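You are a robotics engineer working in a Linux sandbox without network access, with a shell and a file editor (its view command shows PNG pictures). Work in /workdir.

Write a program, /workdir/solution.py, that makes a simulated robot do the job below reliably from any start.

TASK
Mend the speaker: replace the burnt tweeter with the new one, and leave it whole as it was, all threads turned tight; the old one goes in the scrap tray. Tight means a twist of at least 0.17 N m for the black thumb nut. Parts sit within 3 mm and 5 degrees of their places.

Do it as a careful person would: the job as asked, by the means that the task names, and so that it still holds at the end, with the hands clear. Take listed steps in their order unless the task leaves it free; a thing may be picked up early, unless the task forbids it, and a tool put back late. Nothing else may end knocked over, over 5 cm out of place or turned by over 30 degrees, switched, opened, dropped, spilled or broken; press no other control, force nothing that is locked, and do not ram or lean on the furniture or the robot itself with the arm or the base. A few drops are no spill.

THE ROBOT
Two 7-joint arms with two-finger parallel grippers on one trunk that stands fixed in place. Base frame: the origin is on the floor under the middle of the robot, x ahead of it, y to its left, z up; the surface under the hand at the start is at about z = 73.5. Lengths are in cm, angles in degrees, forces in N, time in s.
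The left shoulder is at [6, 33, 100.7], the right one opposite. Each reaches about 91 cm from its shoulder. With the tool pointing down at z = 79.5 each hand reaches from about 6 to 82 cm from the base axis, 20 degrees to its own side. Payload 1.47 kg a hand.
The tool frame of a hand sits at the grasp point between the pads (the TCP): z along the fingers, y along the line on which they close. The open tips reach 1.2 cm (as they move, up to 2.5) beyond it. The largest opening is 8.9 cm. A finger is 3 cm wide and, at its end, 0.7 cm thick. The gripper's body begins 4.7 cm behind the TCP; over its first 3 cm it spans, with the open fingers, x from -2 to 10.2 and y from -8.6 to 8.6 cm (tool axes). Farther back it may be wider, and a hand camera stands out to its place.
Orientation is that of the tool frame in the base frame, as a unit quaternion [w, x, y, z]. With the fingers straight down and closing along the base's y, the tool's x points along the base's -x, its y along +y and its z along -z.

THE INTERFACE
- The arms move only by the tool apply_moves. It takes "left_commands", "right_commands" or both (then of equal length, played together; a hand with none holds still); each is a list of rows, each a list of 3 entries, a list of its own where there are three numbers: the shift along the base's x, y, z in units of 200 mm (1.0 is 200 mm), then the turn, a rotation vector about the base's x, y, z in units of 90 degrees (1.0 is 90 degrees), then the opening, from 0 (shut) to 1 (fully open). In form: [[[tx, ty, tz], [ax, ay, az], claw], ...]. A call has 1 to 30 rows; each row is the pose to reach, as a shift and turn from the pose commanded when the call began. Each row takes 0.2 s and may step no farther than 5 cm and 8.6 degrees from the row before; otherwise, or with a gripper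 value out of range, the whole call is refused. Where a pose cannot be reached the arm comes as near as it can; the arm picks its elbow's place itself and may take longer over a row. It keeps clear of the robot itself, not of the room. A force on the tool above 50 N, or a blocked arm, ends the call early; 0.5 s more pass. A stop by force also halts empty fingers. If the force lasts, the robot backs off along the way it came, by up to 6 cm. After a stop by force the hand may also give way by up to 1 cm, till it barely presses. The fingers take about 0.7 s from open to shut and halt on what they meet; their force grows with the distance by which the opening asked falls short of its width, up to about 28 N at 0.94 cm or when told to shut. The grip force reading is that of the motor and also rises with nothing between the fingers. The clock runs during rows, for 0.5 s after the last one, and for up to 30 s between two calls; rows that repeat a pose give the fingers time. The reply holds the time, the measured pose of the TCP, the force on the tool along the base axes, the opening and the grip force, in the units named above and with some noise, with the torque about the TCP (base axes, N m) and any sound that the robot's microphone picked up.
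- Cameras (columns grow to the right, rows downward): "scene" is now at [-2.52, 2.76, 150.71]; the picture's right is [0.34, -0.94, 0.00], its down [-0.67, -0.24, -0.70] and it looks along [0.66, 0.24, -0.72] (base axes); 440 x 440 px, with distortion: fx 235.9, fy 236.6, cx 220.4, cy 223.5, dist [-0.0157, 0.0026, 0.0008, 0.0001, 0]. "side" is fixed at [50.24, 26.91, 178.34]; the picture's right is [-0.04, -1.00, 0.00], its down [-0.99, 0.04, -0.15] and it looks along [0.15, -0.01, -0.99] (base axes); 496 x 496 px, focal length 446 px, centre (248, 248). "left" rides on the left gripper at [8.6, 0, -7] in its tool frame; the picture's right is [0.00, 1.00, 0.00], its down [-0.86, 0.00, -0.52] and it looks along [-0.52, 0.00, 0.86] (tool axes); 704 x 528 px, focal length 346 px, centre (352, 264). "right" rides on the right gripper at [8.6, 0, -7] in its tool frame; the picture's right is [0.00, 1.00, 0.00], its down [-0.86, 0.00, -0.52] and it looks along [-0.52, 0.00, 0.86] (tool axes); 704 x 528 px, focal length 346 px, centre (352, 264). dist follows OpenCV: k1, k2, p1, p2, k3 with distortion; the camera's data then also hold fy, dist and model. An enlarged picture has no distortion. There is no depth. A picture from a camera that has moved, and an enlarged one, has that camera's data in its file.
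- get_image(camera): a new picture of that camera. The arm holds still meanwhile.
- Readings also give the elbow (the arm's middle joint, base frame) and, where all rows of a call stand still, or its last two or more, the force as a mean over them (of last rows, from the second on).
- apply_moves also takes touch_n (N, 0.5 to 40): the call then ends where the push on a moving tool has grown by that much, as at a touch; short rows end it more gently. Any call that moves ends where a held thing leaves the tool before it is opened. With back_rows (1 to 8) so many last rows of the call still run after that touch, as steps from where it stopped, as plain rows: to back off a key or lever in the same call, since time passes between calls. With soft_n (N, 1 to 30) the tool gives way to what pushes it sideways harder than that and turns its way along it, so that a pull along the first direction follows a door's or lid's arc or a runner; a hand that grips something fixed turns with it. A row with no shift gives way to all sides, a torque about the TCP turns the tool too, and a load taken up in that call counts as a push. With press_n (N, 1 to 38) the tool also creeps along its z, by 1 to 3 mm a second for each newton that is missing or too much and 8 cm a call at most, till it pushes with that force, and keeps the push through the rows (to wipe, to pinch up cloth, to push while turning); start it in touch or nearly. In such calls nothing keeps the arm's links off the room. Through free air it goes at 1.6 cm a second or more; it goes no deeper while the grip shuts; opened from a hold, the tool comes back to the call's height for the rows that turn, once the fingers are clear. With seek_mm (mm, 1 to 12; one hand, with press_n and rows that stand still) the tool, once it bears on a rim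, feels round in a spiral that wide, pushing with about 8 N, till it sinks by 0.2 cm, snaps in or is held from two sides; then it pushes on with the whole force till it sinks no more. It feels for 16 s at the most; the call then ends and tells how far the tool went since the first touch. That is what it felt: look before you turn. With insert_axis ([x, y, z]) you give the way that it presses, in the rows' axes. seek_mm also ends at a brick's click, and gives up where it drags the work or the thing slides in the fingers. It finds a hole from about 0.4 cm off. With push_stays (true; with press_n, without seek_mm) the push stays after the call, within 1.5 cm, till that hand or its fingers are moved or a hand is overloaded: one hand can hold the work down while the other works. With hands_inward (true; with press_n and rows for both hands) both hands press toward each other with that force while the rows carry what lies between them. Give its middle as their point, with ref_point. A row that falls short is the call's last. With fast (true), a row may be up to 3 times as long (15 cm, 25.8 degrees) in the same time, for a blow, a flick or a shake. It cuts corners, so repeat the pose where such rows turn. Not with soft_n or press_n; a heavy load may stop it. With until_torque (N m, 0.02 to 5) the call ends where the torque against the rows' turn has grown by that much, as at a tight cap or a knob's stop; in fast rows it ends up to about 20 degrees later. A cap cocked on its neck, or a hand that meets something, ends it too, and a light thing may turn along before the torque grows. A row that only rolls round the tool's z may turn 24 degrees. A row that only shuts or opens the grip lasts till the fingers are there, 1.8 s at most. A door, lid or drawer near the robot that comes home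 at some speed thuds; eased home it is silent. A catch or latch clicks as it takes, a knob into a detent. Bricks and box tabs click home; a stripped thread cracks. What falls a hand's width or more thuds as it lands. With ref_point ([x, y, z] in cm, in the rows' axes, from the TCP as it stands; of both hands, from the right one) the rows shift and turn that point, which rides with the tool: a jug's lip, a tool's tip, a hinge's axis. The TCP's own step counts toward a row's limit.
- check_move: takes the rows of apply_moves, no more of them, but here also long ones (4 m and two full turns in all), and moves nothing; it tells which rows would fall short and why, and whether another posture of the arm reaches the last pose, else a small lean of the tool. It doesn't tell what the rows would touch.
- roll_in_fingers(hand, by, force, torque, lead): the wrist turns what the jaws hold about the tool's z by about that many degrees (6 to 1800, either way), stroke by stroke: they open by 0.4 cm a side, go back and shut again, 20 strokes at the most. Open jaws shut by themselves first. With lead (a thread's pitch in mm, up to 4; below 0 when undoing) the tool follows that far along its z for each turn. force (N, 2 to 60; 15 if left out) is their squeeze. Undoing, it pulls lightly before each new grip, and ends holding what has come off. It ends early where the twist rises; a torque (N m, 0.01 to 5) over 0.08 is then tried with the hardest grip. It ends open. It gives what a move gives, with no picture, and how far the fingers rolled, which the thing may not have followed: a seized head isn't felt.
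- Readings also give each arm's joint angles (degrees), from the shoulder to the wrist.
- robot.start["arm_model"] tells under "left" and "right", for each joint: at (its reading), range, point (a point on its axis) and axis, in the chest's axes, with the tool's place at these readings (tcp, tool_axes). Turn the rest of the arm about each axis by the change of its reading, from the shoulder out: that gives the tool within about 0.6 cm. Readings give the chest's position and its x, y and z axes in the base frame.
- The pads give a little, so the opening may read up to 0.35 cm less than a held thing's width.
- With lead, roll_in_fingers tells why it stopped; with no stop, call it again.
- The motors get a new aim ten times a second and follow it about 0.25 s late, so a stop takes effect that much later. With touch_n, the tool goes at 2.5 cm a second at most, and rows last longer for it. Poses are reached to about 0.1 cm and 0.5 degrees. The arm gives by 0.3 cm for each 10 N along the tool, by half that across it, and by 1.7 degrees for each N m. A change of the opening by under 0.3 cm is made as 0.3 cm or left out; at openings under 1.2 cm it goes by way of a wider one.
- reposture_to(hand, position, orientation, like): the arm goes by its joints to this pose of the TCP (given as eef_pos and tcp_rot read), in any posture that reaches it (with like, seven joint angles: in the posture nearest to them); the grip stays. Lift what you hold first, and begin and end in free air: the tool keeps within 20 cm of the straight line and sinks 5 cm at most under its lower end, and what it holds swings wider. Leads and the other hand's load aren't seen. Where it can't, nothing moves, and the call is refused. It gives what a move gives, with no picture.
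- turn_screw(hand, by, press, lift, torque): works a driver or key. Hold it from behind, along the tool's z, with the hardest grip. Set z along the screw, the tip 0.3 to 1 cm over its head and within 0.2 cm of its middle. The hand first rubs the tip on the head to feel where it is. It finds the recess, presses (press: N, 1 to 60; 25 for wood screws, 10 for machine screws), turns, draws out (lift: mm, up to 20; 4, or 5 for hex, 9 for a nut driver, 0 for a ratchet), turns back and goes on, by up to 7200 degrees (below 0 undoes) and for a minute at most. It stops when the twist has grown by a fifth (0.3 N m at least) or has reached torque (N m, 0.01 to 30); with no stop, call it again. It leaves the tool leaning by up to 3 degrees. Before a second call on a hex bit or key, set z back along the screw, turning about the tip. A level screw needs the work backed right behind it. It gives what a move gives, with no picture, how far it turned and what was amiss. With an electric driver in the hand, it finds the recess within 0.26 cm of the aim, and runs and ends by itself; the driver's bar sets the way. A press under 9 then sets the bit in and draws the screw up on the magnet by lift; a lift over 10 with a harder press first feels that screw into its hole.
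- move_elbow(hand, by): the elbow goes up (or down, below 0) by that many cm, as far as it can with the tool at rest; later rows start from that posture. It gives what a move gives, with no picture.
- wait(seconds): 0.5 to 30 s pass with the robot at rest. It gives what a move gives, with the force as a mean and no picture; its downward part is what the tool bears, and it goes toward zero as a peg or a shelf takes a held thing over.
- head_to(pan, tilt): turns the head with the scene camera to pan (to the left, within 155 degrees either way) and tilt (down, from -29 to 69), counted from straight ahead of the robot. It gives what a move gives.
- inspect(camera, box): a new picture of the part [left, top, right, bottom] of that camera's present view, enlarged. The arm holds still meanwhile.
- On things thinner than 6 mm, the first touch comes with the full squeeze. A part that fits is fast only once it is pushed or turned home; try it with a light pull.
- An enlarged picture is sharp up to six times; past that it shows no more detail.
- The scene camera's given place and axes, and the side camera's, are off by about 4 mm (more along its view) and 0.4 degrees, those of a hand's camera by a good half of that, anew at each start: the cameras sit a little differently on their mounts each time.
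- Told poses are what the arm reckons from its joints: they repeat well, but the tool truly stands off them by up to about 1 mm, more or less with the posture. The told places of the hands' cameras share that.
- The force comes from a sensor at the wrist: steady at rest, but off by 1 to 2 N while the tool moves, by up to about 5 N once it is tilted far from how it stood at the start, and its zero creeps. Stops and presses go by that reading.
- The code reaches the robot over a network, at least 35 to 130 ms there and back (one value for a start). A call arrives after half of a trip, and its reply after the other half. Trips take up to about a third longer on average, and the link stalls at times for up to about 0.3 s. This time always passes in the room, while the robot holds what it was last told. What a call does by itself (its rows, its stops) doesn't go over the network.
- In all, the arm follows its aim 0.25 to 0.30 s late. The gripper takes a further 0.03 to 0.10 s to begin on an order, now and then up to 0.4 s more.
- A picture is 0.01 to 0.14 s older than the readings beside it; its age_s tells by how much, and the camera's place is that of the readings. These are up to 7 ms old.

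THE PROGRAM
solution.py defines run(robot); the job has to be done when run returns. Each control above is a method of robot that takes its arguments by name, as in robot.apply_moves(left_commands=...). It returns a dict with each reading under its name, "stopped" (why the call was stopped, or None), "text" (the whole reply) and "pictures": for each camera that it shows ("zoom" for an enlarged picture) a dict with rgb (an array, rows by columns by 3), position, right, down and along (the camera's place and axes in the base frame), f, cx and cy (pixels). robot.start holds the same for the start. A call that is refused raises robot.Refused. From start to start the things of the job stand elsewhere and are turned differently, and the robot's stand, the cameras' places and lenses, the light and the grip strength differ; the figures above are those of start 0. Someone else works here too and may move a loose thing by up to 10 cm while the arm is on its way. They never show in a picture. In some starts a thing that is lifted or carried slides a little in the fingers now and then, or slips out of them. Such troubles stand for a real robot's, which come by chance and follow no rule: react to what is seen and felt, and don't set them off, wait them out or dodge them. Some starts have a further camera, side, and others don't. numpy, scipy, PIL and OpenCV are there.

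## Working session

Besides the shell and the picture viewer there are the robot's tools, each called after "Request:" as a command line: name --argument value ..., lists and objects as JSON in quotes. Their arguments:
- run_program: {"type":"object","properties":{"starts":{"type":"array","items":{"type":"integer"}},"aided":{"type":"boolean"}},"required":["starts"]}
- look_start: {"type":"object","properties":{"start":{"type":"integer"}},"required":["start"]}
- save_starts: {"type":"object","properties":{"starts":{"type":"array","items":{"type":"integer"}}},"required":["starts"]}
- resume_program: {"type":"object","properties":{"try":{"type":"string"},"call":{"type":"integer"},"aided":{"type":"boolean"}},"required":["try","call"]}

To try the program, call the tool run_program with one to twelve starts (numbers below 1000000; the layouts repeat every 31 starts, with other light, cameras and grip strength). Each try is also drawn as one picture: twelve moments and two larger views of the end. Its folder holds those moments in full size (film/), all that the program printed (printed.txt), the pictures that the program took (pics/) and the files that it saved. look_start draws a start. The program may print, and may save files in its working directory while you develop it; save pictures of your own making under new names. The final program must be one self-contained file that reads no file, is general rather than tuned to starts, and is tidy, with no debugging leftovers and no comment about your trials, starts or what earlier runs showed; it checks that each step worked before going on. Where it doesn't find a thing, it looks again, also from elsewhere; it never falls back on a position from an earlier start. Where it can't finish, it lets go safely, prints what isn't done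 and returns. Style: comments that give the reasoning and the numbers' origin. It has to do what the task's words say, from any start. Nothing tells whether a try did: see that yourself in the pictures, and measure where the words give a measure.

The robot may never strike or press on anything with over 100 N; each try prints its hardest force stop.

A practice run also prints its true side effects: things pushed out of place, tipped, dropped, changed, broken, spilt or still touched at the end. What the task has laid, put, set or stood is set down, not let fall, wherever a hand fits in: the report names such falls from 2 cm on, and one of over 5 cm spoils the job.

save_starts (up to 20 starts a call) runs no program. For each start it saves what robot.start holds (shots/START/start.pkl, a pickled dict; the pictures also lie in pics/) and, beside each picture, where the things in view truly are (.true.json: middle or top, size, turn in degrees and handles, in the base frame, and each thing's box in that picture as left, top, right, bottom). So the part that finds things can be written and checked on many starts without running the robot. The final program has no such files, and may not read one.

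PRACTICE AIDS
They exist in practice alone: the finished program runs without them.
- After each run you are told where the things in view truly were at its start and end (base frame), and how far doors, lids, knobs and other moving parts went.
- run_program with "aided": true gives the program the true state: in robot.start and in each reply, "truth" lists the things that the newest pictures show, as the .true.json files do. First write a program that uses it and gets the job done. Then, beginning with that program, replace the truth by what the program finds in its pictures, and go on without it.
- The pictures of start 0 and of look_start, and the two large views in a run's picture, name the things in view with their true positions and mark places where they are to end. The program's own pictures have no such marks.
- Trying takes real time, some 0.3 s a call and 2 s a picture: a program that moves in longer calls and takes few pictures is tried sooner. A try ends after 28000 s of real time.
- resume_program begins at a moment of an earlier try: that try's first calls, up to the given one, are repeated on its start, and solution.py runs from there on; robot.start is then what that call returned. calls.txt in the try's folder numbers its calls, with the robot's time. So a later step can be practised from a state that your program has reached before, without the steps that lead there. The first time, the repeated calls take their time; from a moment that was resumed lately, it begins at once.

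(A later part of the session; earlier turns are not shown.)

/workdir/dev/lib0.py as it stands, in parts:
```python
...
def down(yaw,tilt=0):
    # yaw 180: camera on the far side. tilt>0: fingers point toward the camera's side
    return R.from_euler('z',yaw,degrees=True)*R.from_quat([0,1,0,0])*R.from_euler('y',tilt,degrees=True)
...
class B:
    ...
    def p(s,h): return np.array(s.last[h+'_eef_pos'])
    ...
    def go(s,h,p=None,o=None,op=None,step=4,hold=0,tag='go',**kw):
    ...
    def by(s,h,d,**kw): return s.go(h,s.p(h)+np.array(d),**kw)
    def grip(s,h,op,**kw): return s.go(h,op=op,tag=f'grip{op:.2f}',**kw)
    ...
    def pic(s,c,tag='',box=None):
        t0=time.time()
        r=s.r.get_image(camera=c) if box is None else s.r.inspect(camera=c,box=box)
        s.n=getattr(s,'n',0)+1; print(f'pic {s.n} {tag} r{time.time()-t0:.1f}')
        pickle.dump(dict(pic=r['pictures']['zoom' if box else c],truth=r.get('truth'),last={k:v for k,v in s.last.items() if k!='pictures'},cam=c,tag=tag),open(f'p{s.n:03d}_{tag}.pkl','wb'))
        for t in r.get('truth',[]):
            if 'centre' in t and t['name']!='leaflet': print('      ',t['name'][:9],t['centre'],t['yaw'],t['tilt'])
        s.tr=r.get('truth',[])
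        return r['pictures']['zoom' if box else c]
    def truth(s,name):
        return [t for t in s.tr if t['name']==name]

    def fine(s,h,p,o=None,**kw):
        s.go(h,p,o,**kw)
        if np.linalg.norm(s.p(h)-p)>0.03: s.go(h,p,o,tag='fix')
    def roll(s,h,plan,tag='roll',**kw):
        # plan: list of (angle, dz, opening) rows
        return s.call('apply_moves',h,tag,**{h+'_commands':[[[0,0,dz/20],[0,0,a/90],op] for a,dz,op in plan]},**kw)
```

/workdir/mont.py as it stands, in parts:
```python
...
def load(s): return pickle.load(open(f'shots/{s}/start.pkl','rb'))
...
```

```bash
cd /workdir; cat > dev/pm.py <<'E'
import sys,cv2,numpy as np,pickle
# usage: pm.py out cols width pkl...
out,cols,w=sys.argv[1],int(sys.argv[2]),int(sys.argv[3]); ims=[]
for f in sys.argv[4:]:
    d=pickle.load(open(f,'rb')); im=np.ascontiguousarray(d['pic']['rgb'][...,::-1]); im=cv2.resize(im,(w,int(w*im.shape[0]/im.shape[1])),interpolation=cv2.INTER_AREA)
    cv2.putText(im,f.replace('runs/','').replace('.pkl',''),(4,14),0,0.45,(0,255,255),1); ims.append(im)
H=max(i.shape[0] for i in ims)
ims=[np.vstack([i,np.zeros((H-i.shape[0],w,3),np.uint8)]) for i in ims]
while len(ims)%cols: ims.append(np.zeros_like(ims[0]))
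cv2.imwrite(out,np.vstack([np.hstack(ims[i:i+cols]) for i in range(0,len(ims),cols)]))
E
D=runs/009_start30; python3 dev/pm.py pics/a.png 3 600 $D/p00{1,2}* $D/p025* $D/p027* $D/p030* $D/p032* $D/p034* $D/p036* $D/p037*; grep -A8 -E "^pic (24|25|26|31|32) " $D/printed.txt | grep -E "pic|alum|burnt|^g" | cut -c1-150
```

```text
pic 24 plateheld r1.0
       aluminium [71.5, 22.3, 81.7] -98.0 0
       burnt twe [71.5, 22.3, 80.8] -98.0 0
go r2.7 t199.4 p[71.46 22.32 86.59] yaw172.2 z[ 0.   -0.01 -1.  ] F[-0.3, 0.2, -2.3] T[-0.03, -0.04, 0.0] w5.61 g28.0 st=None
pic 25 plateheld r1.0
       aluminium [71.5, 22.3, 84.9] -98.0 0
       burnt twe [71.5, 22.3, 80.8] -98.0 0
go r5.4 t202.2 p[63.02 59.46 86.51] yaw179.8 z[-0.  0. -1.] F[-0.5, 0.0, -1.8] T[-0.02, -0.08, -0.01] w5.61 g27.9 st=None
pic 26 plateheld r0.9
       aluminium [63.0, 59.5, 75.2] -90.0 1
       burnt twe [71.5, 22.3, 80.8] -98.0 0
go r3.7 t206.1 p[63.05 59.51 75.93] yaw179.8 z[ 0.  0. -1.] F[-0.3, 0.2, -0.5] T[-0.08, -0.11, -0.02] w5.61 g27.1 st=stopped in row 9 (left hand): the
pic 31 burntheld r0.8
       aluminium [63.1, 59.5, 74.2] -90.0 0
       burnt twe [71.5, 22.3, 80.8] -98.0 0
go r1.7 t221.3 p[71.42 22.28 88.39] yaw172.1 z[ 0. -0. -1.] F[-0.1, 0.1, -1.0] T[-0.02, -0.01, -0.01] w4.59 g28.2 st=None
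pic 32 burntheld r0.8
       aluminium [63.1, 59.5, 74.2] -90.0 0
       burnt twe [71.4, 22.3, 85.8] -98.0 0
go r1.9 t223.8 p[66.01 39.43 88.5 ] yaw179.9 z[ 0. -0. -1.] F[0.1, 0.1, -0.9] T[0.0, 0.02, 0.0] w4.59 g27.5 st=None
```

View /workdir/pics/a.png

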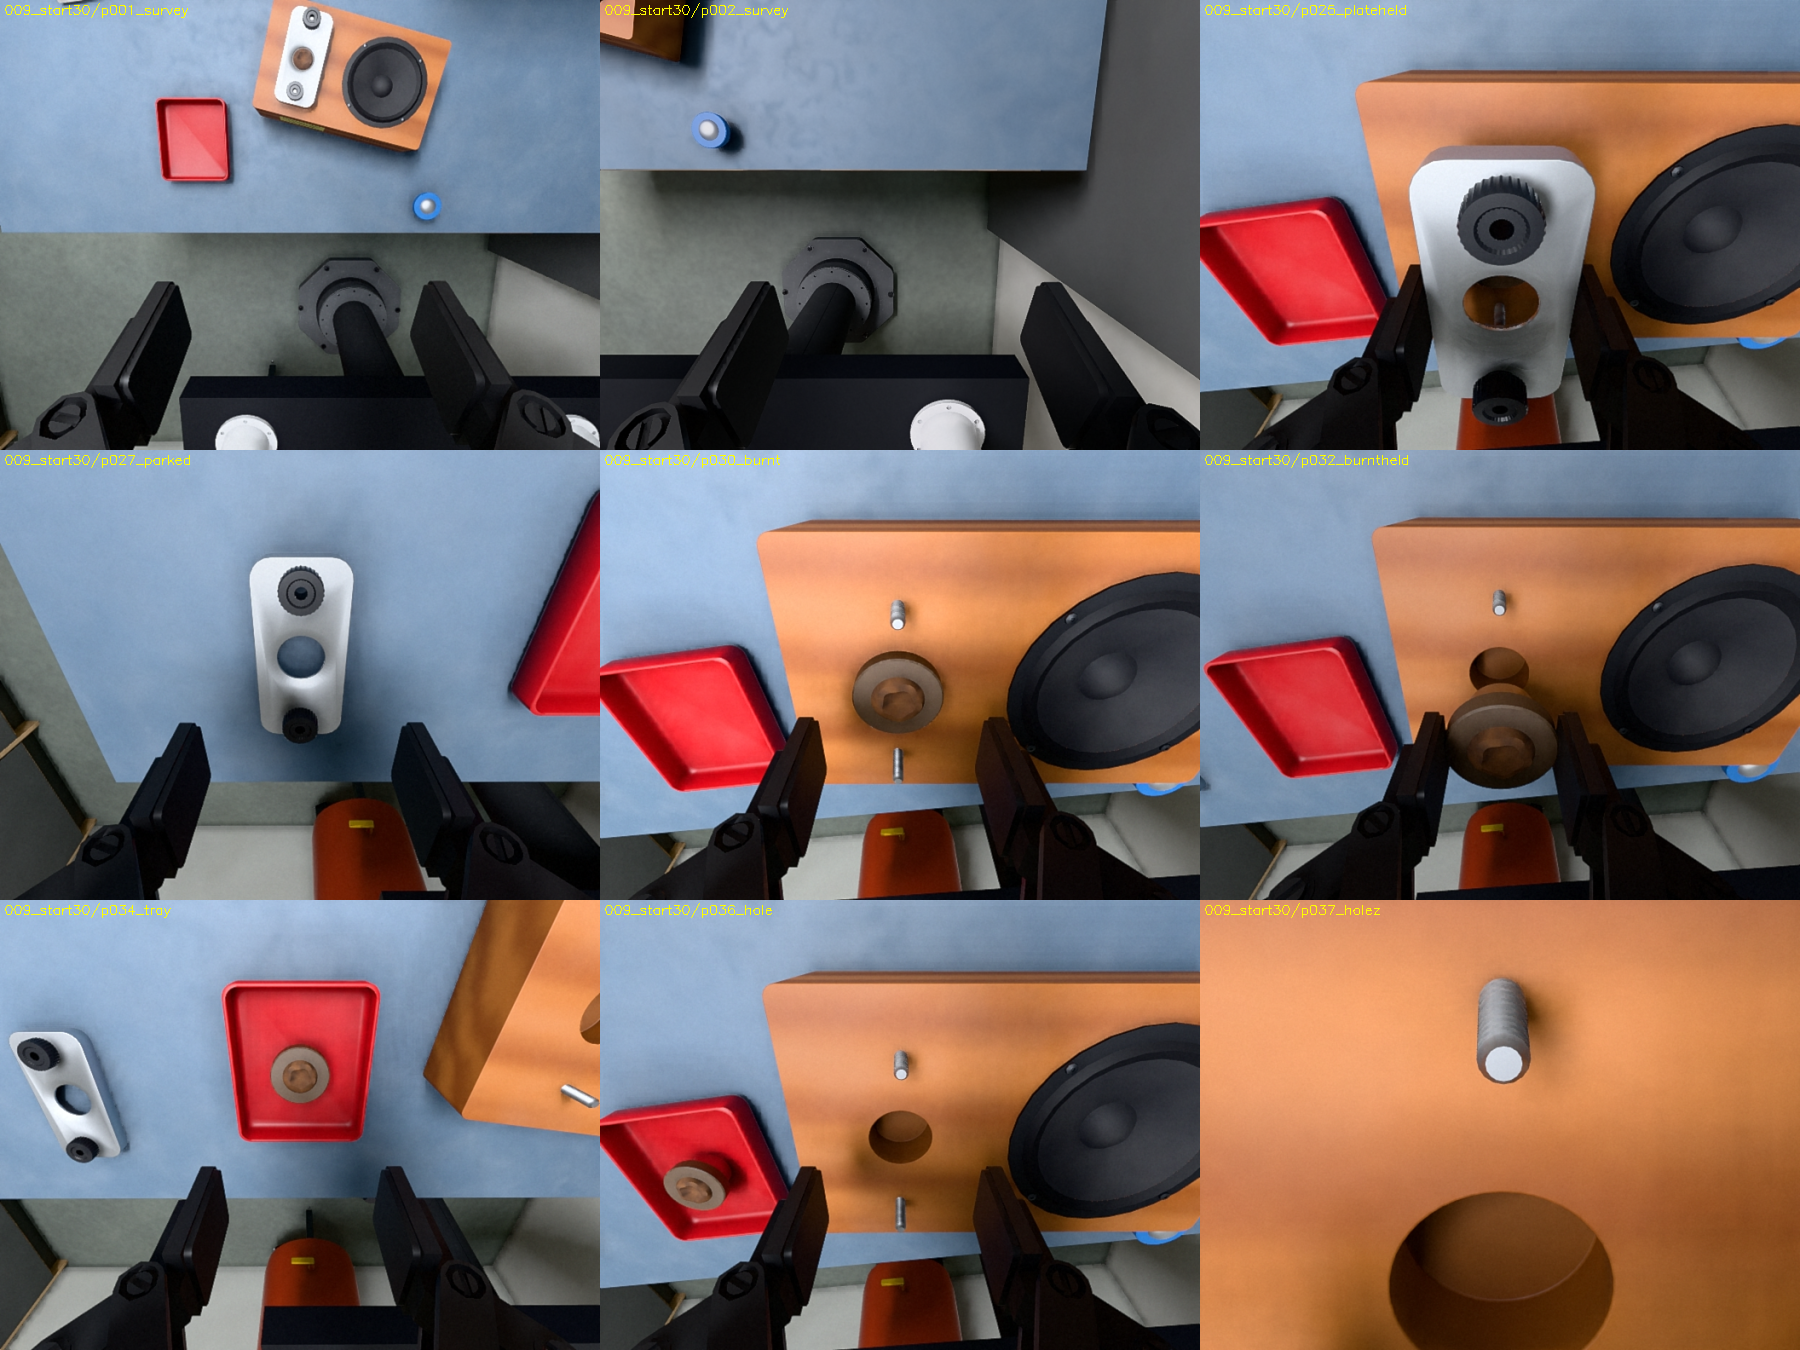

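```bash
cd /workdir; sed -i "s/        for t in r.get('truth',\[\]):/        s.tl=r.get('truth',[])\n        for t in []:/" dev/lib0.py; cat > dev/e6.py <<'E'
def az(p): return np.degrees(np.arctan2(p[1]-33,p[0]-6))
def run(robot):
    b=B(robot); h='left'; b.op[h]=.7
    def tr(*names):
        print('   TR',[(t['centre'],t['yaw'],t['tilt']) for n in names for t in b.truth(n)])
    pc=np.array([71.5,22.3,0]); pa=-8
    b.by(h,[0,0,3])
    parks=[np.array([57,51,0]),np.array([66,51,0])]
    for n,park in zip([[58.6,59.6],[67.6,59.5]],parks):
        b.go(h,[n[0],n[1],90],down(180),op=.45); b.go(h,[n[0],n[1],82]); b.pic(h,'nutonplate')
        b.fine(h,np.array([n[0],n[1],77.65])); b.grip(h,0); b.pic(h,'nutheld'); b.pic(h,'nutheldz',box=[282,290,422,395])
        b.by(h,[0,0,2]); b.go(h,park+[0,0,79.5]); b.pic(h,'nutheld'); b.pic(h,'nutheldz',box=[282,290,422,395])
        b.go(h,park+[0,0,75.8],step=.25,touch_n=3); b.grip(h,.45); b.by(h,[0,0,5]); b.pic(h,'nutparked');b.pic(h,'nutparkedz',box=[282,190,422,295]); b.by(h,[0,0,5]); b.pic(h,'nutparked')
    b.go(h,[58,55,98],down(180,20),op=1); b.pic(h,'parkedall'); tr('black thumb nut')
    n=np.array([55.3,0.4,0])
    b.go(h,n+[0,0,92],down(180-20),op=.75); b.pic(h,'new'); b.go(h,n+[0,0,82]); b.pic(h,'new'); b.pic(h,'newz',box=[252,170,452,320])
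    b.fine(h,n+[0,0,77.85]); b.grip(h,0); b.pic(h,'newheld'); b.by(h,[0,0,11]); b.pic(h,'newheld')
    b.go(h,pc+[0,0,88.5],down(180+pa)); b.pic(h,'newheld'); tr('new tweeter')
    for off in [(0.1,0),(0,.1),(0,.2),(0,-.2),(0,.3),(0,0)]:
        print('OFF',off)
        b.fine(h,pc+[off[0],off[1],85.9])
        b.go(h,pc+[off[0],off[1],83.0],step=.2,touch_n=4,tag='touch'); b.pic(h,'newin'); tr('new tweeter','cherry wall speaker')
        if off!=(0,0): b.go(h,pc+[off[0],off[1],85.9])
    b.grip(h,.72); b.by(h,[0,0,4]); b.pic(h,'newdone'); b.by(h,[0,0,4]); b.pic(h,'newdone');tr('new tweeter')
    q=np.array([63.1,59.5,0])
    b.go(h,q+[0,0,91],down(180),op=.85); b.pic(h,'bareplate'); b.go(h,q+[0,0,84]); b.pic(h,'bareplate'); b.pic(h,'bareplatez',box=[252,80,452,230])
    b.fine(h,q+[0,0,75.95]); b.grip(h,0); b.pic(h,'plateheld'); b.by(h,[0,0,11]); b.pic(h,'plateheld')
    b.go(h,pc+[0,0,87],down(180+pa)); b.pic(h,'plateheld')
    for off in [(0,.1),(0,.2),(0,-.2),(0.1,0),(0,0)]:
        print('OFF',off)
        b.fine(h,pc+[off[0],off[1],86.1],down(180+pa))
        b.go(h,pc+[off[0],off[1],83.0],step=.2,touch_n=4,tag='touch'); b.pic(h,'platein'); tr('aluminium face plate','cherry wall speaker')
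        if off!=(0,0): b.go(h,pc+[off[0],off[1],86.1])
    b.grip(h,.85); b.by(h,[0,0,4]); b.pic(h,'platedone'); b.by(h,[0,0,4]); b.pic(h,'platedone'); tr('aluminium face plate')
E
cat dev/lib0.py dev/e6.py > solution.py; tail -1 runs/009_start30/calls.txt
```

```text
120 234.0 s inspect
```

Request:
resume_program --try "009_start30" --call 118 --aided true

```text
start 30: the program ran to its end; ended at 370 s after 130 calls; force stops 0; side effects: none; picture: runs/010_start30/film.png
truly, at the start (base frame, cm): cherry wall speaker middle [74.5, 15.0, 78.3], turned -104.0 degrees; new tweeter middle [55.3, 0.4, 75.1], turned 95.0 degrees; aluminium face plate middle [76.1, 21.6, 81.7], turned -104.0 degrees; black thumb nut middle [71.7, 22.7, 83.1], turned -104.0 degrees; black thumb nut middle [80.5, 20.5, 83.1], turned -104.0 degrees; burnt tweeter middle [76.1, 21.6, 80.8], turned -104.0 degrees; scrap top [66.0, 39.5, 73.9], turned -90.0 degrees; scrap tray middle [66.0, 39.5, 74.7], turned -90.0 degrees
truly, at the end (base frame, cm): cherry wall speaker middle [70.5, 15.6, 78.3], turned -98.0 degrees; new tweeter middle [71.5, 22.3, 80.8], turned 107.0 degrees; aluminium face plate middle [71.5, 22.3, 81.7], turned -98.0 degrees; black thumb nut middle [56.9, 51.0, 74.2], turned 154.0 degrees; black thumb nut middle [66.0, 51.0, 74.2], turned 150.0 degrees; burnt tweeter middle [66.0, 39.5, 75.5], turned -90.0 degrees; scrap top [66.1, 39.5, 73.9], turned -90.0 degrees; scrap tray middle [66.1, 39.5, 74.7], turned -90.0 degrees; leaflet middle [98.6, 39.5, 86.8], turned -83.0 degrees
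left hand): the force on the tool changed 
pic 39 platein r1.0
   TR [([71.4, 22.4, 83.6], -98.0, 0), ([70.5, 15.6, 78.3], -98.0, 0)]
go r1.0 t348.8 p[71.46 22.61 86.14] yaw171.9 z[ 0.    0.01 -1.  ] F[0.0, -0.1, -1.7] T[0.02, 0.0, -0.01] w5.61 g27.5 st=None
OFF (0, -0.2)
go r0.7 t349.6 p[71.58 22.09 86.08] yaw171.9 z[ 0.  0. -1.] F[0.1, -0.1, -1.7] T[0.02, 0.02, -0.01] w5.61 g27.8 st=None
fix r0.7 t350.5 p[71.49 22.12 86.15] yaw171.9 z[-0. -0. -1.] F[-0.1, 0.1, -1.7] T[-0.01, 0.0, -0.01] w5.61 g27.5 st=None
touch r1.8 t352.3 p[71.53 22.25 85.47] yaw172.3 z[ 0.  0. -1.] F[0.4, 2.0, -1.7] T[0.03, 0.01, 0.09] w5.61 g27.6 st=stopped in row 6 (left hand): the force on the tool changed 
pic 40 platein r0.8
   TR [([71.5, 22.2, 83.7], -98.0, 0), ([70.5, 15.6, 78.3], -98.0, 0)]
go r1.0 t353.4 p[71.4  21.94 86.16] yaw172.1 z[ 0. -0. -1.] F[0.0, 0.0, -1.8] T[0.02, 0.01, -0.01] w5.61 g27.7 st=None
OFF (0.1, 0)
go r0.8 t354.2 p[71.65 22.36 86.12] yaw172.1 z[ 0. -0. -1.] F[0.3, -0.2, -1.7] T[0.03, 0.04, 0.0] w5.61 g27.8 st=None
fix r0.7 t355.0 p[71.56 22.3  86.05] yaw172.1 z[-0.01 -0.   -1.  ] F[0.2, 0.1, -1.6] T[-0.01, 0.03, 0.01] w5.61 g27.7 st=None
touch r3.7 t358.8 p[71.6  22.29 83.5 ] yaw172.1 z[ 0. -0. -1.] F[-0.4, 0.0, -0.6] T[0.0, -0.11, 0.0] w5.61 g28.1 st=stopped in row 16 (left hand): the force on the tool changed
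pic 41 platein r0.8
   TR [([71.6, 22.3, 81.7], -98.0, 0), ([70.5, 15.6, 78.3], -98.0, 0)]
go r1.1 t359.9 p[71.61 22.27 86.14] yaw172.1 z[-0.   -0.01 -1.  ] F[0.2, -0.1, -1.6] T[0.03, 0.03, 0.0] w5.61 g28.0 st=None
OFF (0, 0)
go r0.8 t360.7 p[71.45 22.36 86.09] yaw172.1 z[ 0.  0. -1.] F[-0.2, 0.0, -1.6] T[0.0, -0.02, 0.0] w5.61 g27.7 st=None
fix r0.7 t361.6 p[71.58 22.27 86.08] yaw172.1 z[ 0.  0. -1.] F[0.2, -0.1, -1.7] T[0.02, 0.03, 0.0] w5.61 g27.8 st=None
touch r3.5 t365.4 p[71.53 22.28 83.51] yaw172.1 z[ 0. -0. -1.] F[0.1, 0.0, 0.1] T[0.01, -0.19, 0.0] w5.61 g27.5 st=stopped in row 16 (left hand): the force on the tool changed
pic 42 platein r1.0
   TR [([71.5, 22.3, 81.7], -98.0, 0), ([70.5, 15.6, 78.3], -98.0, 0)]
grip0.85 r1.2 t366.9 p[71.52 22.29 83.51] yaw172.1 z[-0.  0. -1.] F[0.0, -0.1, -0.1] T[0.01, 0.0, 0.0] w7.56 g0.1 st=None
go r1.1 t368.6 p[71.52 22.3  87.4 ] yaw172.1 z[-0.  0. -1.] F[0.8, 0.1, 0.3] T[0.0, 0.11, 0.0] w7.56 g0.1 st=None
pic 43 platedone r0.7
go r0.5 t369.5 p[71.41 22.3  91.2 ] yaw172.1 z[-0.  0. -1.] F[0.0, 0.3, -1.3] T[-0.04, 0.0, 0.0] w7.56 g0.0 st=None
pic 44 platedone r0.6
   TR [([71.5, 22.3, 81.7], -98.0, 0)]
```

```bash
cd /workdir; D=$(ls -d runs/* | tail -1);  grep -E "^(OFF|touch|fix|   TR)" $D/printed.txt | sed -E 's/st=None//; s/z\[[^F]*//; s/T\[[^,]*,[^,]*,/T/; s/stopped in.*/STOP/' | cut -c1-120 | tail -52; ls $D | grep pkl | tr '\n' ' '
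```

```text
fix r0.4 t242.1 p[58.67 59.57 77.66] yaw-180.0 F[0.0, -0.2, 0.1] T 0.0] w3.99 g0.1 
fix r0.6 t258.2 p[67.62 59.47 77.7 ] yaw-179.9 F[0.0, 0.2, 0.0] T 0.01] w3.99 g0.1 
   TR [([56.9, 51.0, 74.2], 154.0, 0), ([66.0, 51.0, 74.2], 150.0, 0)]
fix r0.4 t279.4 p[55.33  0.45 77.8 ] yaw160.3 F[0.2, 0.1, 0.1] T 0.0] w6.69 g0.1 
   TR [([71.5, 22.3, 85.8], 107.0, 1)]
OFF (0.1, 0)
fix r0.6 t287.4 p[71.59 22.37 85.96] yaw171.7 F[0.2, 0.1, -0.8] T 0.0] w4.56 g27.3 
touch r1.5 t289.5 p[71.6  22.35 85.03] yaw171.7 F[-0.6, 0.0, -0.9] T 0.0] w4.56 g27.9 st=STOP
   TR [([71.6, 22.3, 82.3], 107.0, 1), ([70.5, 15.6, 78.3], -98.0, 0)]
OFF (0, 0.1)
fix r0.8 t292.3 p[71.5  22.35 85.91] yaw171.7 F[0.0, 0.2, -1.0] T -0.01] w4.56 g27.5 
touch r3.9 t296.1 p[71.49 22.41 83.51] yaw171.7 F[0.4, -0.5, 0.3] T -0.01] w4.56 g28.0 st=STOP
   TR [([71.4, 22.4, 80.8], 107.0, 0), ([70.5, 15.6, 78.3], -98.0, 0)]
OFF (0, 0.2)
fix r0.6 t298.8 p[71.54 22.45 85.92] yaw171.6 F[0.2, 0.1, -1.2] T -0.01] w4.56 g27.8 
touch r2.1 t300.9 p[71.51 22.37 85.03] yaw171.6 F[0.1, -1.2, -1.4] T 0.0] w4.56 g27.6 st=STOP
   TR [([71.5, 22.4, 82.3], 107.0, 0), ([70.5, 15.6, 78.3], -98.0, 0)]
OFF (0, -0.2)
fix r0.7 t303.4 p[71.51 22.08 85.9 ] yaw171.6 F[0.0, -0.1, -1.2] T -0.01] w4.56 g28.1 
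touch r1.5 t305.4 p[71.59 22.12 85.19] yaw171.6 F[0.3, 0.5, -0.7] T 0.0] w4.56 g28.1 st=STOP
   TR [([71.5, 22.1, 82.5], 107.0, 0), ([70.5, 15.6, 78.3], -98.0, 0)]
OFF (0, 0.3)
fix r0.5 t308.1 p[71.55 22.62 85.96] yaw171.6 F[0.0, 0.0, -1.0] T -0.01] w4.56 g27.1 
touch r1.6 t309.9 p[71.6  22.61 85.29] yaw171.6 F[0.2, -0.3, 0.1] T 0.0] w4.56 g28.1 st=STOP
   TR [([71.5, 22.6, 82.6], 107.0, 0), ([70.5, 15.6, 78.3], -98.0, 0)]
OFF (0, 0)
fix r0.6 t312.5 p[71.59 22.21 85.92] yaw171.6 F[0.0, 0.0, -1.0] T 0.0] w4.56 g27.8 
touch r2.7 t316.2 p[71.52 22.3  83.52] yaw171.6 F[0.5, -0.1, 0.1] T 0.01] w4.56 g27.5 st=STOP
   TR [([71.5, 22.3, 80.8], 107.0, 0), ([70.5, 15.6, 78.3], -98.0, 0)]
   TR [([71.5, 22.3, 80.8], 107.0, 0)]
fix r0.4 t327.3 p[63.1  59.55 76.02] yaw-179.8 F[0.3, -0.1, -0.3] T -0.01] w7.56 g0.1 
OFF (0, 0.1)
fix r0.8 t337.3 p[71.5  22.4  86.13] yaw171.9 F[0.1, 0.1, -1.7] T -0.01] w5.61 g27.7 
touch r3.9 t341.1 p[71.55 22.39 83.53] yaw172.0 F[-0.3, -0.6, -1.4] T 0.03] w5.61 g28.1 st=STOP
   TR [([71.5, 22.4, 81.7], -98.0, 0), ([70.5, 15.6, 78.3], -98.0, 0)]
OFF (0, 0.2)
fix r1.3 t346.0 p[71.4  22.59 86.03] yaw171.9 F[0.1, 0.1, -1.6] T 0.0] w5.61 g27.7 
touch r1.8 t347.7 p[71.41 22.38 85.42] yaw172.0 F[1.8, -2.2, -2.1] T 0.07] w5.61 g28.0 st=STOP
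   TR [([71.4, 22.4, 83.6], -98.0, 0), ([70.5, 15.6, 78.3], -98.0, 0)]
OFF (0, -0.2)
fix r0.7 t350.5 p[71.49 22.12 86.15] yaw171.9 F[-0.1, 0.1, -1.7] T -0.01] w5.61 g27.5 
touch r1.8 t352.3 p[71.53 22.25 85.47] yaw172.3 F[0.4, 2.0, -1.7] T 0.09] w5.61 g27.6 st=STOP
   TR [([71.5, 22.2, 83.7], -98.0, 0), ([70.5, 15.6, 78.3], -98.0, 0)]
OFF (0.1, 0)
fix r0.7 t355.0 p[71.56 22.3  86.05] yaw172.1 F[0.2, 0.1, -1.6] T 0.01] w5.61 g27.7 
touch r3.7 t358.8 p[71.6  22.29 83.5 ] yaw172.1 F[-0.4, 0.0, -0.6] T 0.0] w5.61 g28.1 st=STOP
   TR [([71.6, 22.3, 81.7], -98.0, 0), ([70.5, 15.6, 78.3], -98.0, 0)]
OFF (0, 0)
fix r0.7 t361.6 p[71.58 22.27 86.08] yaw172.1 F[0.2, -0.1, -1.7] T 0.0] w5.61 g27.8 
touch r3.5 t365.4 p[71.53 22.28 83.51] yaw172.1 F[0.1, 0.0, 0.1] T 0.0] w5.61 g27.5 st=STOP
   TR [([71.5, 22.3, 81.7], -98.0, 0), ([70.5, 15.6, 78.3], -98.0, 0)]
   TR [([71.5, 22.3, 81.7], -98.0, 0)]
p001_nutonplate.pkl p002_nutheld.pkl p003_nutheldz.pkl p004_nutheld.pkl p005_nutheldz.pkl p006_nutparked.pkl p007_nutparkedz.pkl p008_nutparked.pkl p009_nutonplate.pkl p010_nutheld.pkl p011_nutheldz.pkl p012_nutheld.pkl p013_nutheldz.pkl p014_nutparked.pkl p015_nutparkedz.pkl p016_nutparked.pkl p017_parkedall.pkl p018_new.pkl p019_new.pkl p020_newz.pkl p021_newheld.pkl p022_newheld.pkl p023_newheld.pkl p024_newin.pkl p025_newin.pkl p026_newin.pkl p027_newin.pkl p028_newin.pkl p029_newin.pkl p030_newdone.pkl p031_newdone.pkl p032_bareplate.pkl p033_bareplate.pkl p034_bareplatez.pkl p035_plateheld.pkl p036_plateheld.pkl p037_plateheld.pkl p038_platein.pkl p039_platein.pkl p040_platein.pkl p041_platein.pkl p042_platein.pkl p043_platedone.pkl p044_platedone.pkl 
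```

```bash
cd /workdir; D=runs/010_start30; python3 dev/pm.py pics/a.png 3 600 $D/p004* $D/p005* $D/p007* $D/p017* $D/p020* $D/p023* $D/p032* $D/p037* $D/p043*; tail -2 $D/calls.txt
cat > dev/e7.py <<'E'
def az(p): return np.degrees(np.arctan2(p[1]-33,p[0]-6))
def run(robot):
    b=B(robot); h='left'; b.op[h]=.45
    def tr(*names):
        print('   TR',[(t['centre'],t['yaw'],t['tilt']) for n in names for t in b.truth(n)])
    c=np.zeros(3); p0=b.p(h)
    def mv(d,n=1,hold=0,**kw):
        nonlocal c
        d=np.array(d,float); c=c+d
        rows=[[list(d*(i+1)/n/20),[0,0,0],.45] for i in range(n)]; rows+=rows[-1:]*hold
        b.last=robot.apply_moves(left_commands=rows,**kw); print('MV',d,n,hold,kw,'err',b.p(h)-p0-c)
    mv([0,0,0]); mv([0,0,0]); mv([-5,0,0],2); mv([0,0,0]); mv([0,0,0],1,5)
    for k in range(3): mv([0.03,0,0])
    for k in range(3): mv([0,0.1,0])
    for k in range(2): mv([0,0,-2],1); mv([0,0,2],1)
    for k in range(2): mv([0,0,-2],5); mv([0,0,2],5)
    for k in range(2): mv([0,0,-2],5,2); mv([0,0,2],5,2)
    for k in range(2): mv([0,0,-2],5,touch_n=4); mv([0,0,2],5,touch_n=4)
    for k in range(2): mv([0,4,0],1); mv([0,-4,0],1)
    studs=[np.array([67.04,22.93,0]),np.array([75.96,21.67,0])]
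    parks=[np.array([56.93,51,0]),np.array([66,51,0])]
    for n,park in list(zip(studs,parks))[:1]:
        b.go(h,park+[0,0,90],down(180)); b.go(h,park+[0,0,79]); b.go(h,park+[0,0,76.25],step=.5); b.grip(h,0); b.pic(h,'nutheld')
        b.by(h,[0,0,11]); b.go(h,n+[0,0,87.5],down(180+az(n))); b.pic(h,'nutheld'); b.pic(h,'nutheldz',box=[282,260,422,395])
        b.roll(h,[(24*(i+1),0,0.) for i in range(5)])
        y0=180+az(n)+120
        b.go(h,n+[0,0,86.4],down(y0)); b.go(h,n+[0,0,85.0],down(y0),step=.12,touch_n=4,tag='touch'); b.pic(h,'nuton'); tr('black thumb nut')
        z0=b.p(h)[2]
        for k in range(12):
            push=-.1 if k==0 else 0
            rows=[(0,push,0.)]+[(-24*(i+1),push-0.0067*(i+1),0.) for i in range(10)]+[(-240,push-0.067,0.)]
            r=b.roll(h,rows,until_torque=0.12,tag='in'); b.pic(h,'nuton'); tr('black thumb nut')
            if r['stopped']: break
            b.roll(h,[(0,-push,.42)]+[(24*(i+1),-push,.42) for i in range(10)])
        for k in range(2):
            b.grip(h,.42); b.go(h,n+[0,0,85.15],down(180+az(n)+40)); b.grip(h,0)
            for i in range(6):
                b.roll(h,[(-5,0,0.),(-10,0,0.)],tag='tight')
            b.pic(h,'nuton'); tr('black thumb nut')
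        b.grip(h,.42); b.by(h,[0,0,4])
E
cat dev/lib0.py dev/e7.py > solution.py
```

```text
247 369.5 s apply_moves
248 369.6 s get_image
```

View /workdir/pics/a.png

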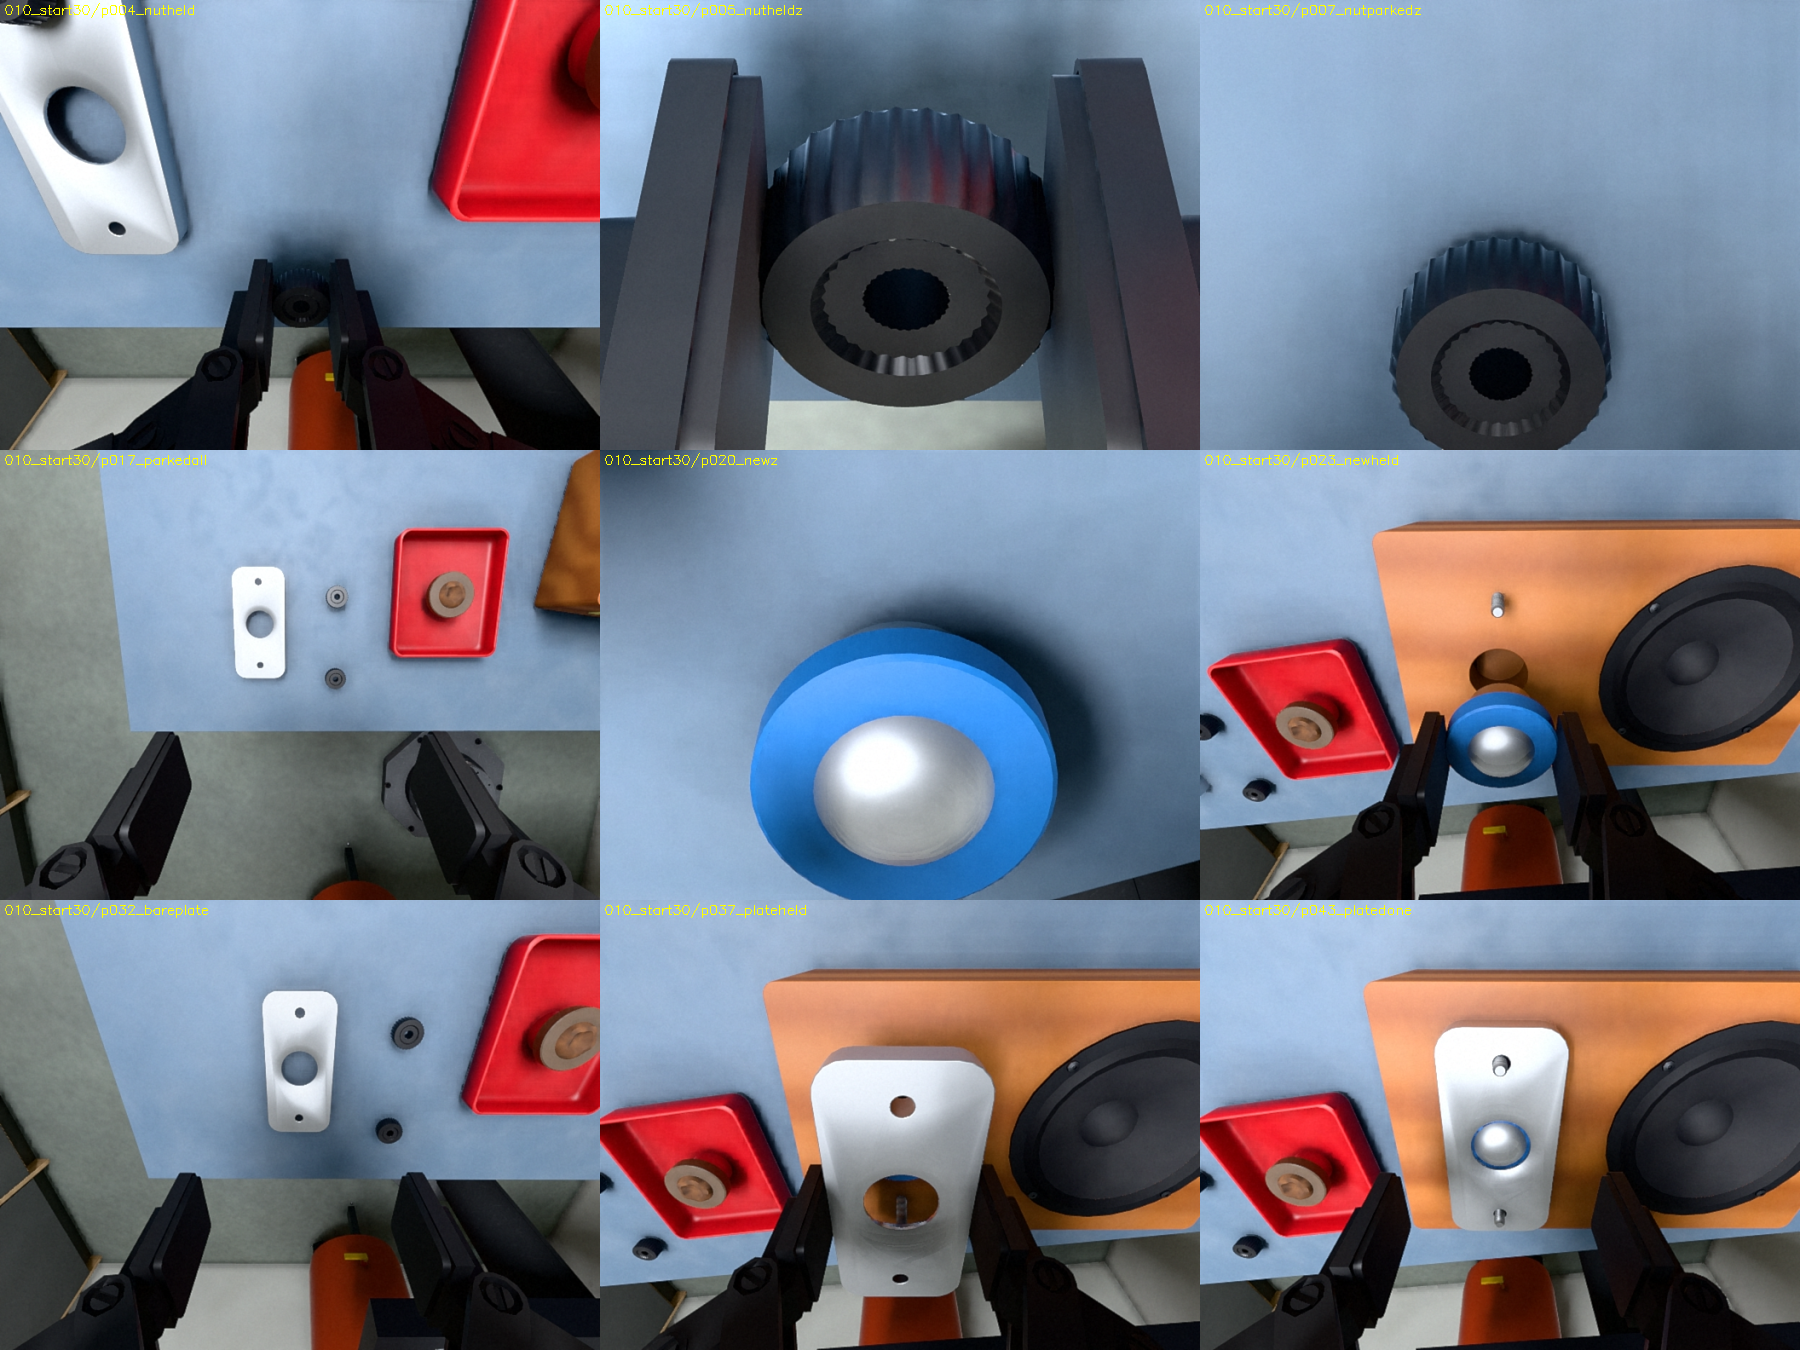

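Request:
resume_program --try "010_start30" --call 247 --aided true

```text
start 30: the program ran to its end; ended at 515 s after 95 calls; force stops 0; side effects: none; picture: runs/011_start30/film.png
truly, at the start (base frame, cm): cherry wall speaker middle [74.5, 15.0, 78.3], turned -104.0 degrees; new tweeter middle [55.3, 0.4, 75.1], turned 95.0 degrees; aluminium face plate middle [76.1, 21.6, 81.7], turned -104.0 degrees; black thumb nut middle [71.7, 22.7, 83.1], turned -104.0 degrees; black thumb nut middle [80.5, 20.5, 83.1], turned -104.0 degrees; burnt tweeter middle [76.1, 21.6, 80.8], turned -104.0 degrees; scrap top [66.0, 39.5, 73.9], turned -90.0 degrees; scrap tray middle [66.0, 39.5, 74.7], turned -90.0 degrees
truly, at the end (base frame, cm): cherry wall speaker middle [70.5, 15.6, 78.3], turned -98.0 degrees; new tweeter middle [71.4, 22.3, 80.8], turned 107.0 degrees; aluminium face plate middle [71.4, 22.3, 81.7], turned -98.0 degrees; black thumb nut middle [67.0, 22.9, 83.1], turned -125.0 degrees; black thumb nut middle [66.0, 51.0, 74.2], turned 150.0 degrees; burnt tweeter middle [66.0, 39.5, 75.5], turned -90.0 degrees; scrap top [66.1, 39.5, 73.9], turned -90.0 degrees; scrap tray middle [66.1, 39.5, 74.7], turned -90.0 degrees; leaflet middle [98.6, 39.5, 86.8], turned -83.0 degrees
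ne
go r1.4 t494.0 p[67.03 22.93 85.15] yaw-149.3 z[ 0.  0. -1.] F[0.1, -0.2, -0.4] T[0.04, 0.01, 0.0] w3.75 g0.0 st=None
grip0.00 r1.4 t495.0 p[66.98 22.93 85.14] yaw-149.4 z[ 0.  0. -1.] F[-0.9, -0.3, 0.4] T[0.05, 0.01, 0.01] w2.37 g28.0 st=None
tight r1.9 t496.1 p[66.97 22.94 85.14] yaw-159.1 z[ 0. -0. -1.] F[-1.0, 0.3, 0.8] T[0.01, 0.0, 0.17] w2.37 g28.1 st=None
tight r1.4 t497.2 p[67.   22.95 85.14] yaw-169.1 z[ 0.  0. -1.] F[-1.1, -0.3, 0.1] T[-0.03, 0.03, 0.21] w2.4 g28.1 st=None
tight r1.2 t498.2 p[67.02 22.95 85.14] yaw-179.0 z[ 0.  0. -1.] F[-0.5, -0.2, -0.1] T[0.09, -0.03, 0.14] w2.4 g28.2 st=None
tight r1.5 t499.2 p[67.03 22.95 85.14] yaw171.1 z[ 0. -0. -1.] F[0.2, -0.3, 0.0] T[-0.01, 0.0, 0.1] w2.31 g27.8 st=None
tight r1.8 t500.4 p[67.03 22.92 85.14] yaw161.1 z[ 0. -0. -1.] F[0.3, -0.9, 0.1] T[0.04, 0.04, 0.3] w2.37 g28.0 st=None
tight r1.7 t501.4 p[67.03 22.92 85.14] yaw150.9 z[ 0.01 -0.   -1.  ] F[-0.4, -0.5, 0.2] T[-0.02, -0.04, 0.23] w2.4 g27.7 st=None
pic 15 nuton r1.1
   TR [([67.0, 22.9, 83.1], -124.0, 0), ([66.0, 51.0, 74.2], 150.0, 0)]
grip0.42 r1.1 t502.7 p[67.03 22.92 85.14] yaw150.8 z[ 0. -0. -1.] F[0.0, -0.2, 0.0] T[0.04, 0.0, 0.01] w3.69 g0.0 st=None
go r1.5 t504.9 p[67.05 22.97 85.15] yaw-149.4 z[ 0. -0. -1.] F[0.1, 0.1, -0.3] T[-0.01, 0.01, 0.01] w3.69 g0.0 st=None
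grip0.00 r1.0 t505.9 p[67.01 22.95 85.17] yaw-149.5 z[ 0. -0. -1.] F[-0.1, 0.1, -0.2] T[0.1, 0.08, -0.07] w2.4 g27.9 st=None
tight r1.4 t507.0 p[67.   22.94 85.17] yaw-159.4 z[ 0. -0. -1.] F[-0.1, 0.2, 0.1] T[-0.01, 0.0, 0.15] w2.4 g27.6 st=None
tight r1.7 t508.0 p[67.   22.93 85.17] yaw-169.2 z[ 0.  0. -1.] F[0.1, 0.0, 0.2] T[-0.01, 0.05, 0.18] w2.31 g27.6 st=None
tight r1.6 t509.0 p[67.01 22.93 85.17] yaw-179.0 z[ 0.  0. -1.] F[0.0, 0.0, 0.1] T[-0.02, 0.01, 0.29] w2.4 g28.0 st=None
tight r1.2 t510.1 p[67.01 22.93 85.17] yaw170.9 z[ 0. -0. -1.] F[-0.3, 0.1, -0.1] T[0.1, -0.05, 0.08] w2.4 g28.2 st=None
tight r1.7 t511.1 p[67.02 22.93 85.17] yaw160.9 z[ 0.  0. -1.] F[0.0, -0.3, 0.1] T[0.01, -0.01, 0.19] w2.31 g27.2 st=None
tight r1.3 t512.1 p[67.02 22.93 85.17] yaw150.9 z[-0.  0. -1.] F[0.3, -0.7, 0.2] T[-0.02, 0.02, 0.21] w2.4 g28.6 st=None
pic 16 nuton r0.9
   TR [([67.0, 22.9, 83.1], -125.0, 0), ([66.0, 51.0, 74.2], 150.0, 0)]
grip0.42 r1.0 t513.2 p[67.01 22.94 85.17] yaw150.5 z[-0. -0. -1.] F[-0.1, -0.2, 0.1] T[0.03, -0.02, 0.0] w3.69 g0.0 st=None
go r0.9 t514.9 p[67.   22.95 89.05] yaw150.5 z[-0. -0. -1.] F[-0.1, -0.1, 0.2] T[0.02, -0.01, 0.0] w3.69 g0.0 st=None
```

```bash
cd /workdir; D=$(ls -d runs/* | tail -1);  grep -E "^(MV|touch|in |tight|   TR)" $D/printed.txt | sed -E 's/st=None//; s/z\[[^F]*//; s/T\[[^,]*,[^,]*,/T/; s/stopped in.*/STOP/; s/, \(\[66.0, 51.0, 74.2\], 150.0, 0\)//' | cut -c1-110
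```

```text
MV [0. 0. 0.] 1 0 {} err [0.12 0.03 0.29]
MV [0. 0. 0.] 1 0 {} err [0.12 0.03 0.3 ]
MV [-5.  0.  0.] 2 0 {} err [ 0.04 -0.06  0.24]
MV [0. 0. 0.] 1 0 {} err [ 0.12 -0.06  0.31]
MV [0. 0. 0.] 1 5 {} err [ 0.12 -0.07  0.31]
MV [0.03 0.   0.  ] 1 0 {} err [ 0.09 -0.06  0.31]
MV [0.03 0.   0.  ] 1 0 {} err [ 0.18 -0.05  0.29]
MV [0.03 0.   0.  ] 1 0 {} err [ 0.14 -0.05  0.28]
MV [0.  0.1 0. ] 1 0 {} err [ 0.08 -0.03  0.29]
MV [0.  0.1 0. ] 1 0 {} err [ 0.1  -0.04  0.29]
MV [0.  0.1 0. ] 1 0 {} err [ 0.16 -0.01  0.3 ]
MV [ 0.  0. -2.] 1 0 {} err [0.07 0.01 0.26]
MV [0. 0. 2.] 1 0 {} err [0.09 0.01 0.24]
MV [ 0.  0. -2.] 1 0 {} err [ 0.09 -0.03  0.31]
MV [0. 0. 2.] 1 0 {} err [ 0.12 -0.01  0.27]
MV [ 0.  0. -2.] 5 0 {} err [ 0.16 -0.03  0.3 ]
MV [0. 0. 2.] 5 0 {} err [ 0.13 -0.05  0.3 ]
MV [ 0.  0. -2.] 5 0 {} err [ 0.16 -0.05  0.29]
MV [0. 0. 2.] 5 0 {} err [ 0.11 -0.03  0.34]
MV [ 0.  0. -2.] 5 2 {} err [ 0.17 -0.06  0.26]
MV [0. 0. 2.] 5 2 {} err [ 0.1  -0.04  0.26]
MV [ 0.  0. -2.] 5 2 {} err [ 0.14 -0.02  0.29]
MV [0. 0. 2.] 5 2 {} err [ 0.11 -0.04  0.29]
MV [ 0.  0. -2.] 5 0 {'touch_n': 4} err [ 0.17 -0.04  0.28]
MV [0. 0. 2.] 5 0 {'touch_n': 4} err [ 0.11 -0.04  0.27]
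MV [ 0.  0. -2.] 5 0 {'touch_n': 4} err [ 0.17 -0.05  0.27]
MV [0. 0. 2.] 5 0 {'touch_n': 4} err [ 0.09 -0.03  0.34]
MV [0. 4. 0.] 1 0 {} err [ 0.13 -0.06  0.29]
MV [ 0. -4.  0.] 1 0 {} err [0.18 0.09 0.33]
MV [0. 4. 0.] 1 0 {} err [ 0.11 -0.03  0.32]
MV [ 0. -4.  0.] 1 0 {} err [0.15 0.02 0.3 ]
touch r2.0 t427.8 p[67.02 22.94 85.73] yaw-69.1 F[-0.7, 0.8, -0.3] T 0.01] w2.4 g27.9 st=STOP
   TR [([67.0, 22.9, 83.7], -95.0, 0)]
in r5.6 t431.3 p[67.03 22.95 85.65] yaw50.6 F[-0.1, 0.8, 2.6] T 0.01] w2.4 g28.1 
   TR [([67.0, 22.9, 83.6], 25.0, 0)]
in r4.9 t437.7 p[67.06 22.99 85.63] yaw50.7 F[-0.9, 2.9, 0.3] T 0.01] w2.4 g27.5 
   TR [([67.0, 22.9, 83.6], 145.0, 0)]
in r6.4 t445.1 p[67.05 22.98 85.56] yaw50.8 F[-1.2, 2.8, -0.1] T 0.01] w2.4 g27.9 
   TR [([67.0, 22.9, 83.5], -95.0, 0)]
in r5.2 t451.7 p[67.05 22.98 85.5 ] yaw50.9 F[-0.8, 2.7, 0.0] T 0.02] w2.4 g28.0 
   TR [([67.0, 22.9, 83.4], 26.0, 0)]
in r5.2 t458.5 p[67.05 22.98 85.4 ] yaw50.8 F[-0.3, 2.6, -0.1] T -0.02] w2.4 g28.0 
   TR [([67.0, 22.9, 83.4], 146.0, 0)]
in r6.5 t465.6 p[67.07 22.98 85.32] yaw50.7 F[-1.0, 2.5, 0.0] T 0.01] w2.4 g27.9 
   TR [([67.0, 22.9, 83.3], -94.0, 0)]
in r7.5 t472.4 p[67.06 23.   85.25] yaw50.6 F[1.9, 2.4, 0.0] T 0.02] w2.4 g28.2 
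   TR [([67.0, 22.9, 83.2], 25.0, 0)]
in r5.3 t479.2 p[67.07 23.02 85.22] yaw50.8 F[2.2, 2.0, -0.2] T 0.0] w2.4 g28.3 
   TR [([67.0, 22.9, 83.2], 146.0, 0)]
in r6.1 t485.8 p[67.02 22.97 85.07] yaw50.6 F[-1.6, 2.8, 0.1] T 0.03] w2.4 g28.0 
   TR [([67.0, 22.9, 83.1], -94.0, 0)]
in r1.8 t490.3 p[67.04 22.88 85.12] yaw-81.5 F[0.0, -0.3, -0.1] T -0.01] w2.31 g28.5 st=STOP
   TR [([67.0, 22.9, 83.1], -96.0, 0)]
tight r1.9 t496.1 p[66.97 22.94 85.14] yaw-159.1 F[-1.0, 0.3, 0.8] T 0.17] w2.37 g28.1 
tight r1.4 t497.2 p[67.   22.95 85.14] yaw-169.1 F[-1.1, -0.3, 0.1] T 0.21] w2.4 g28.1 
tight r1.2 t498.2 p[67.02 22.95 85.14] yaw-179.0 F[-0.5, -0.2, -0.1] T 0.14] w2.4 g28.2 
tight r1.5 t499.2 p[67.03 22.95 85.14] yaw171.1 F[0.2, -0.3, 0.0] T 0.1] w2.31 g27.8 
tight r1.8 t500.4 p[67.03 22.92 85.14] yaw161.1 F[0.3, -0.9, 0.1] T 0.3] w2.37 g28.0 
tight r1.7 t501.4 p[67.03 22.92 85.14] yaw150.9 F[-0.4, -0.5, 0.2] T 0.23] w2.4 g27.7 
   TR [([67.0, 22.9, 83.1], -124.0, 0)]
tight r1.4 t507.0 p[67.   22.94 85.17] yaw-159.4 F[-0.1, 0.2, 0.1] T 0.15] w2.4 g27.6 
tight r1.7 t508.0 p[67.   22.93 85.17] yaw-169.2 F[0.1, 0.0, 0.2] T 0.18] w2.31 g27.6 
tight r1.6 t509.0 p[67.01 22.93 85.17] yaw-179.0 F[0.0, 0.0, 0.1] T 0.29] w2.4 g28.0 
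tight r1.2 t510.1 p[67.01 22.93 85.17] yaw170.9 F[-0.3, 0.1, -0.1] T 0.08] w2.4 g28.2 
tight r1.7 t511.1 p[67.02 22.93 85.17] yaw160.9 F[0.0, -0.3, 0.1] T 0.19] w2.31 g27.2 
tight r1.3 t512.1 p[67.02 22.93 85.17] yaw150.9 F[0.3, -0.7, 0.2] T 0.21] w2.4 g28.6 
   TR [([67.0, 22.9, 83.1], -125.0, 0)]
```

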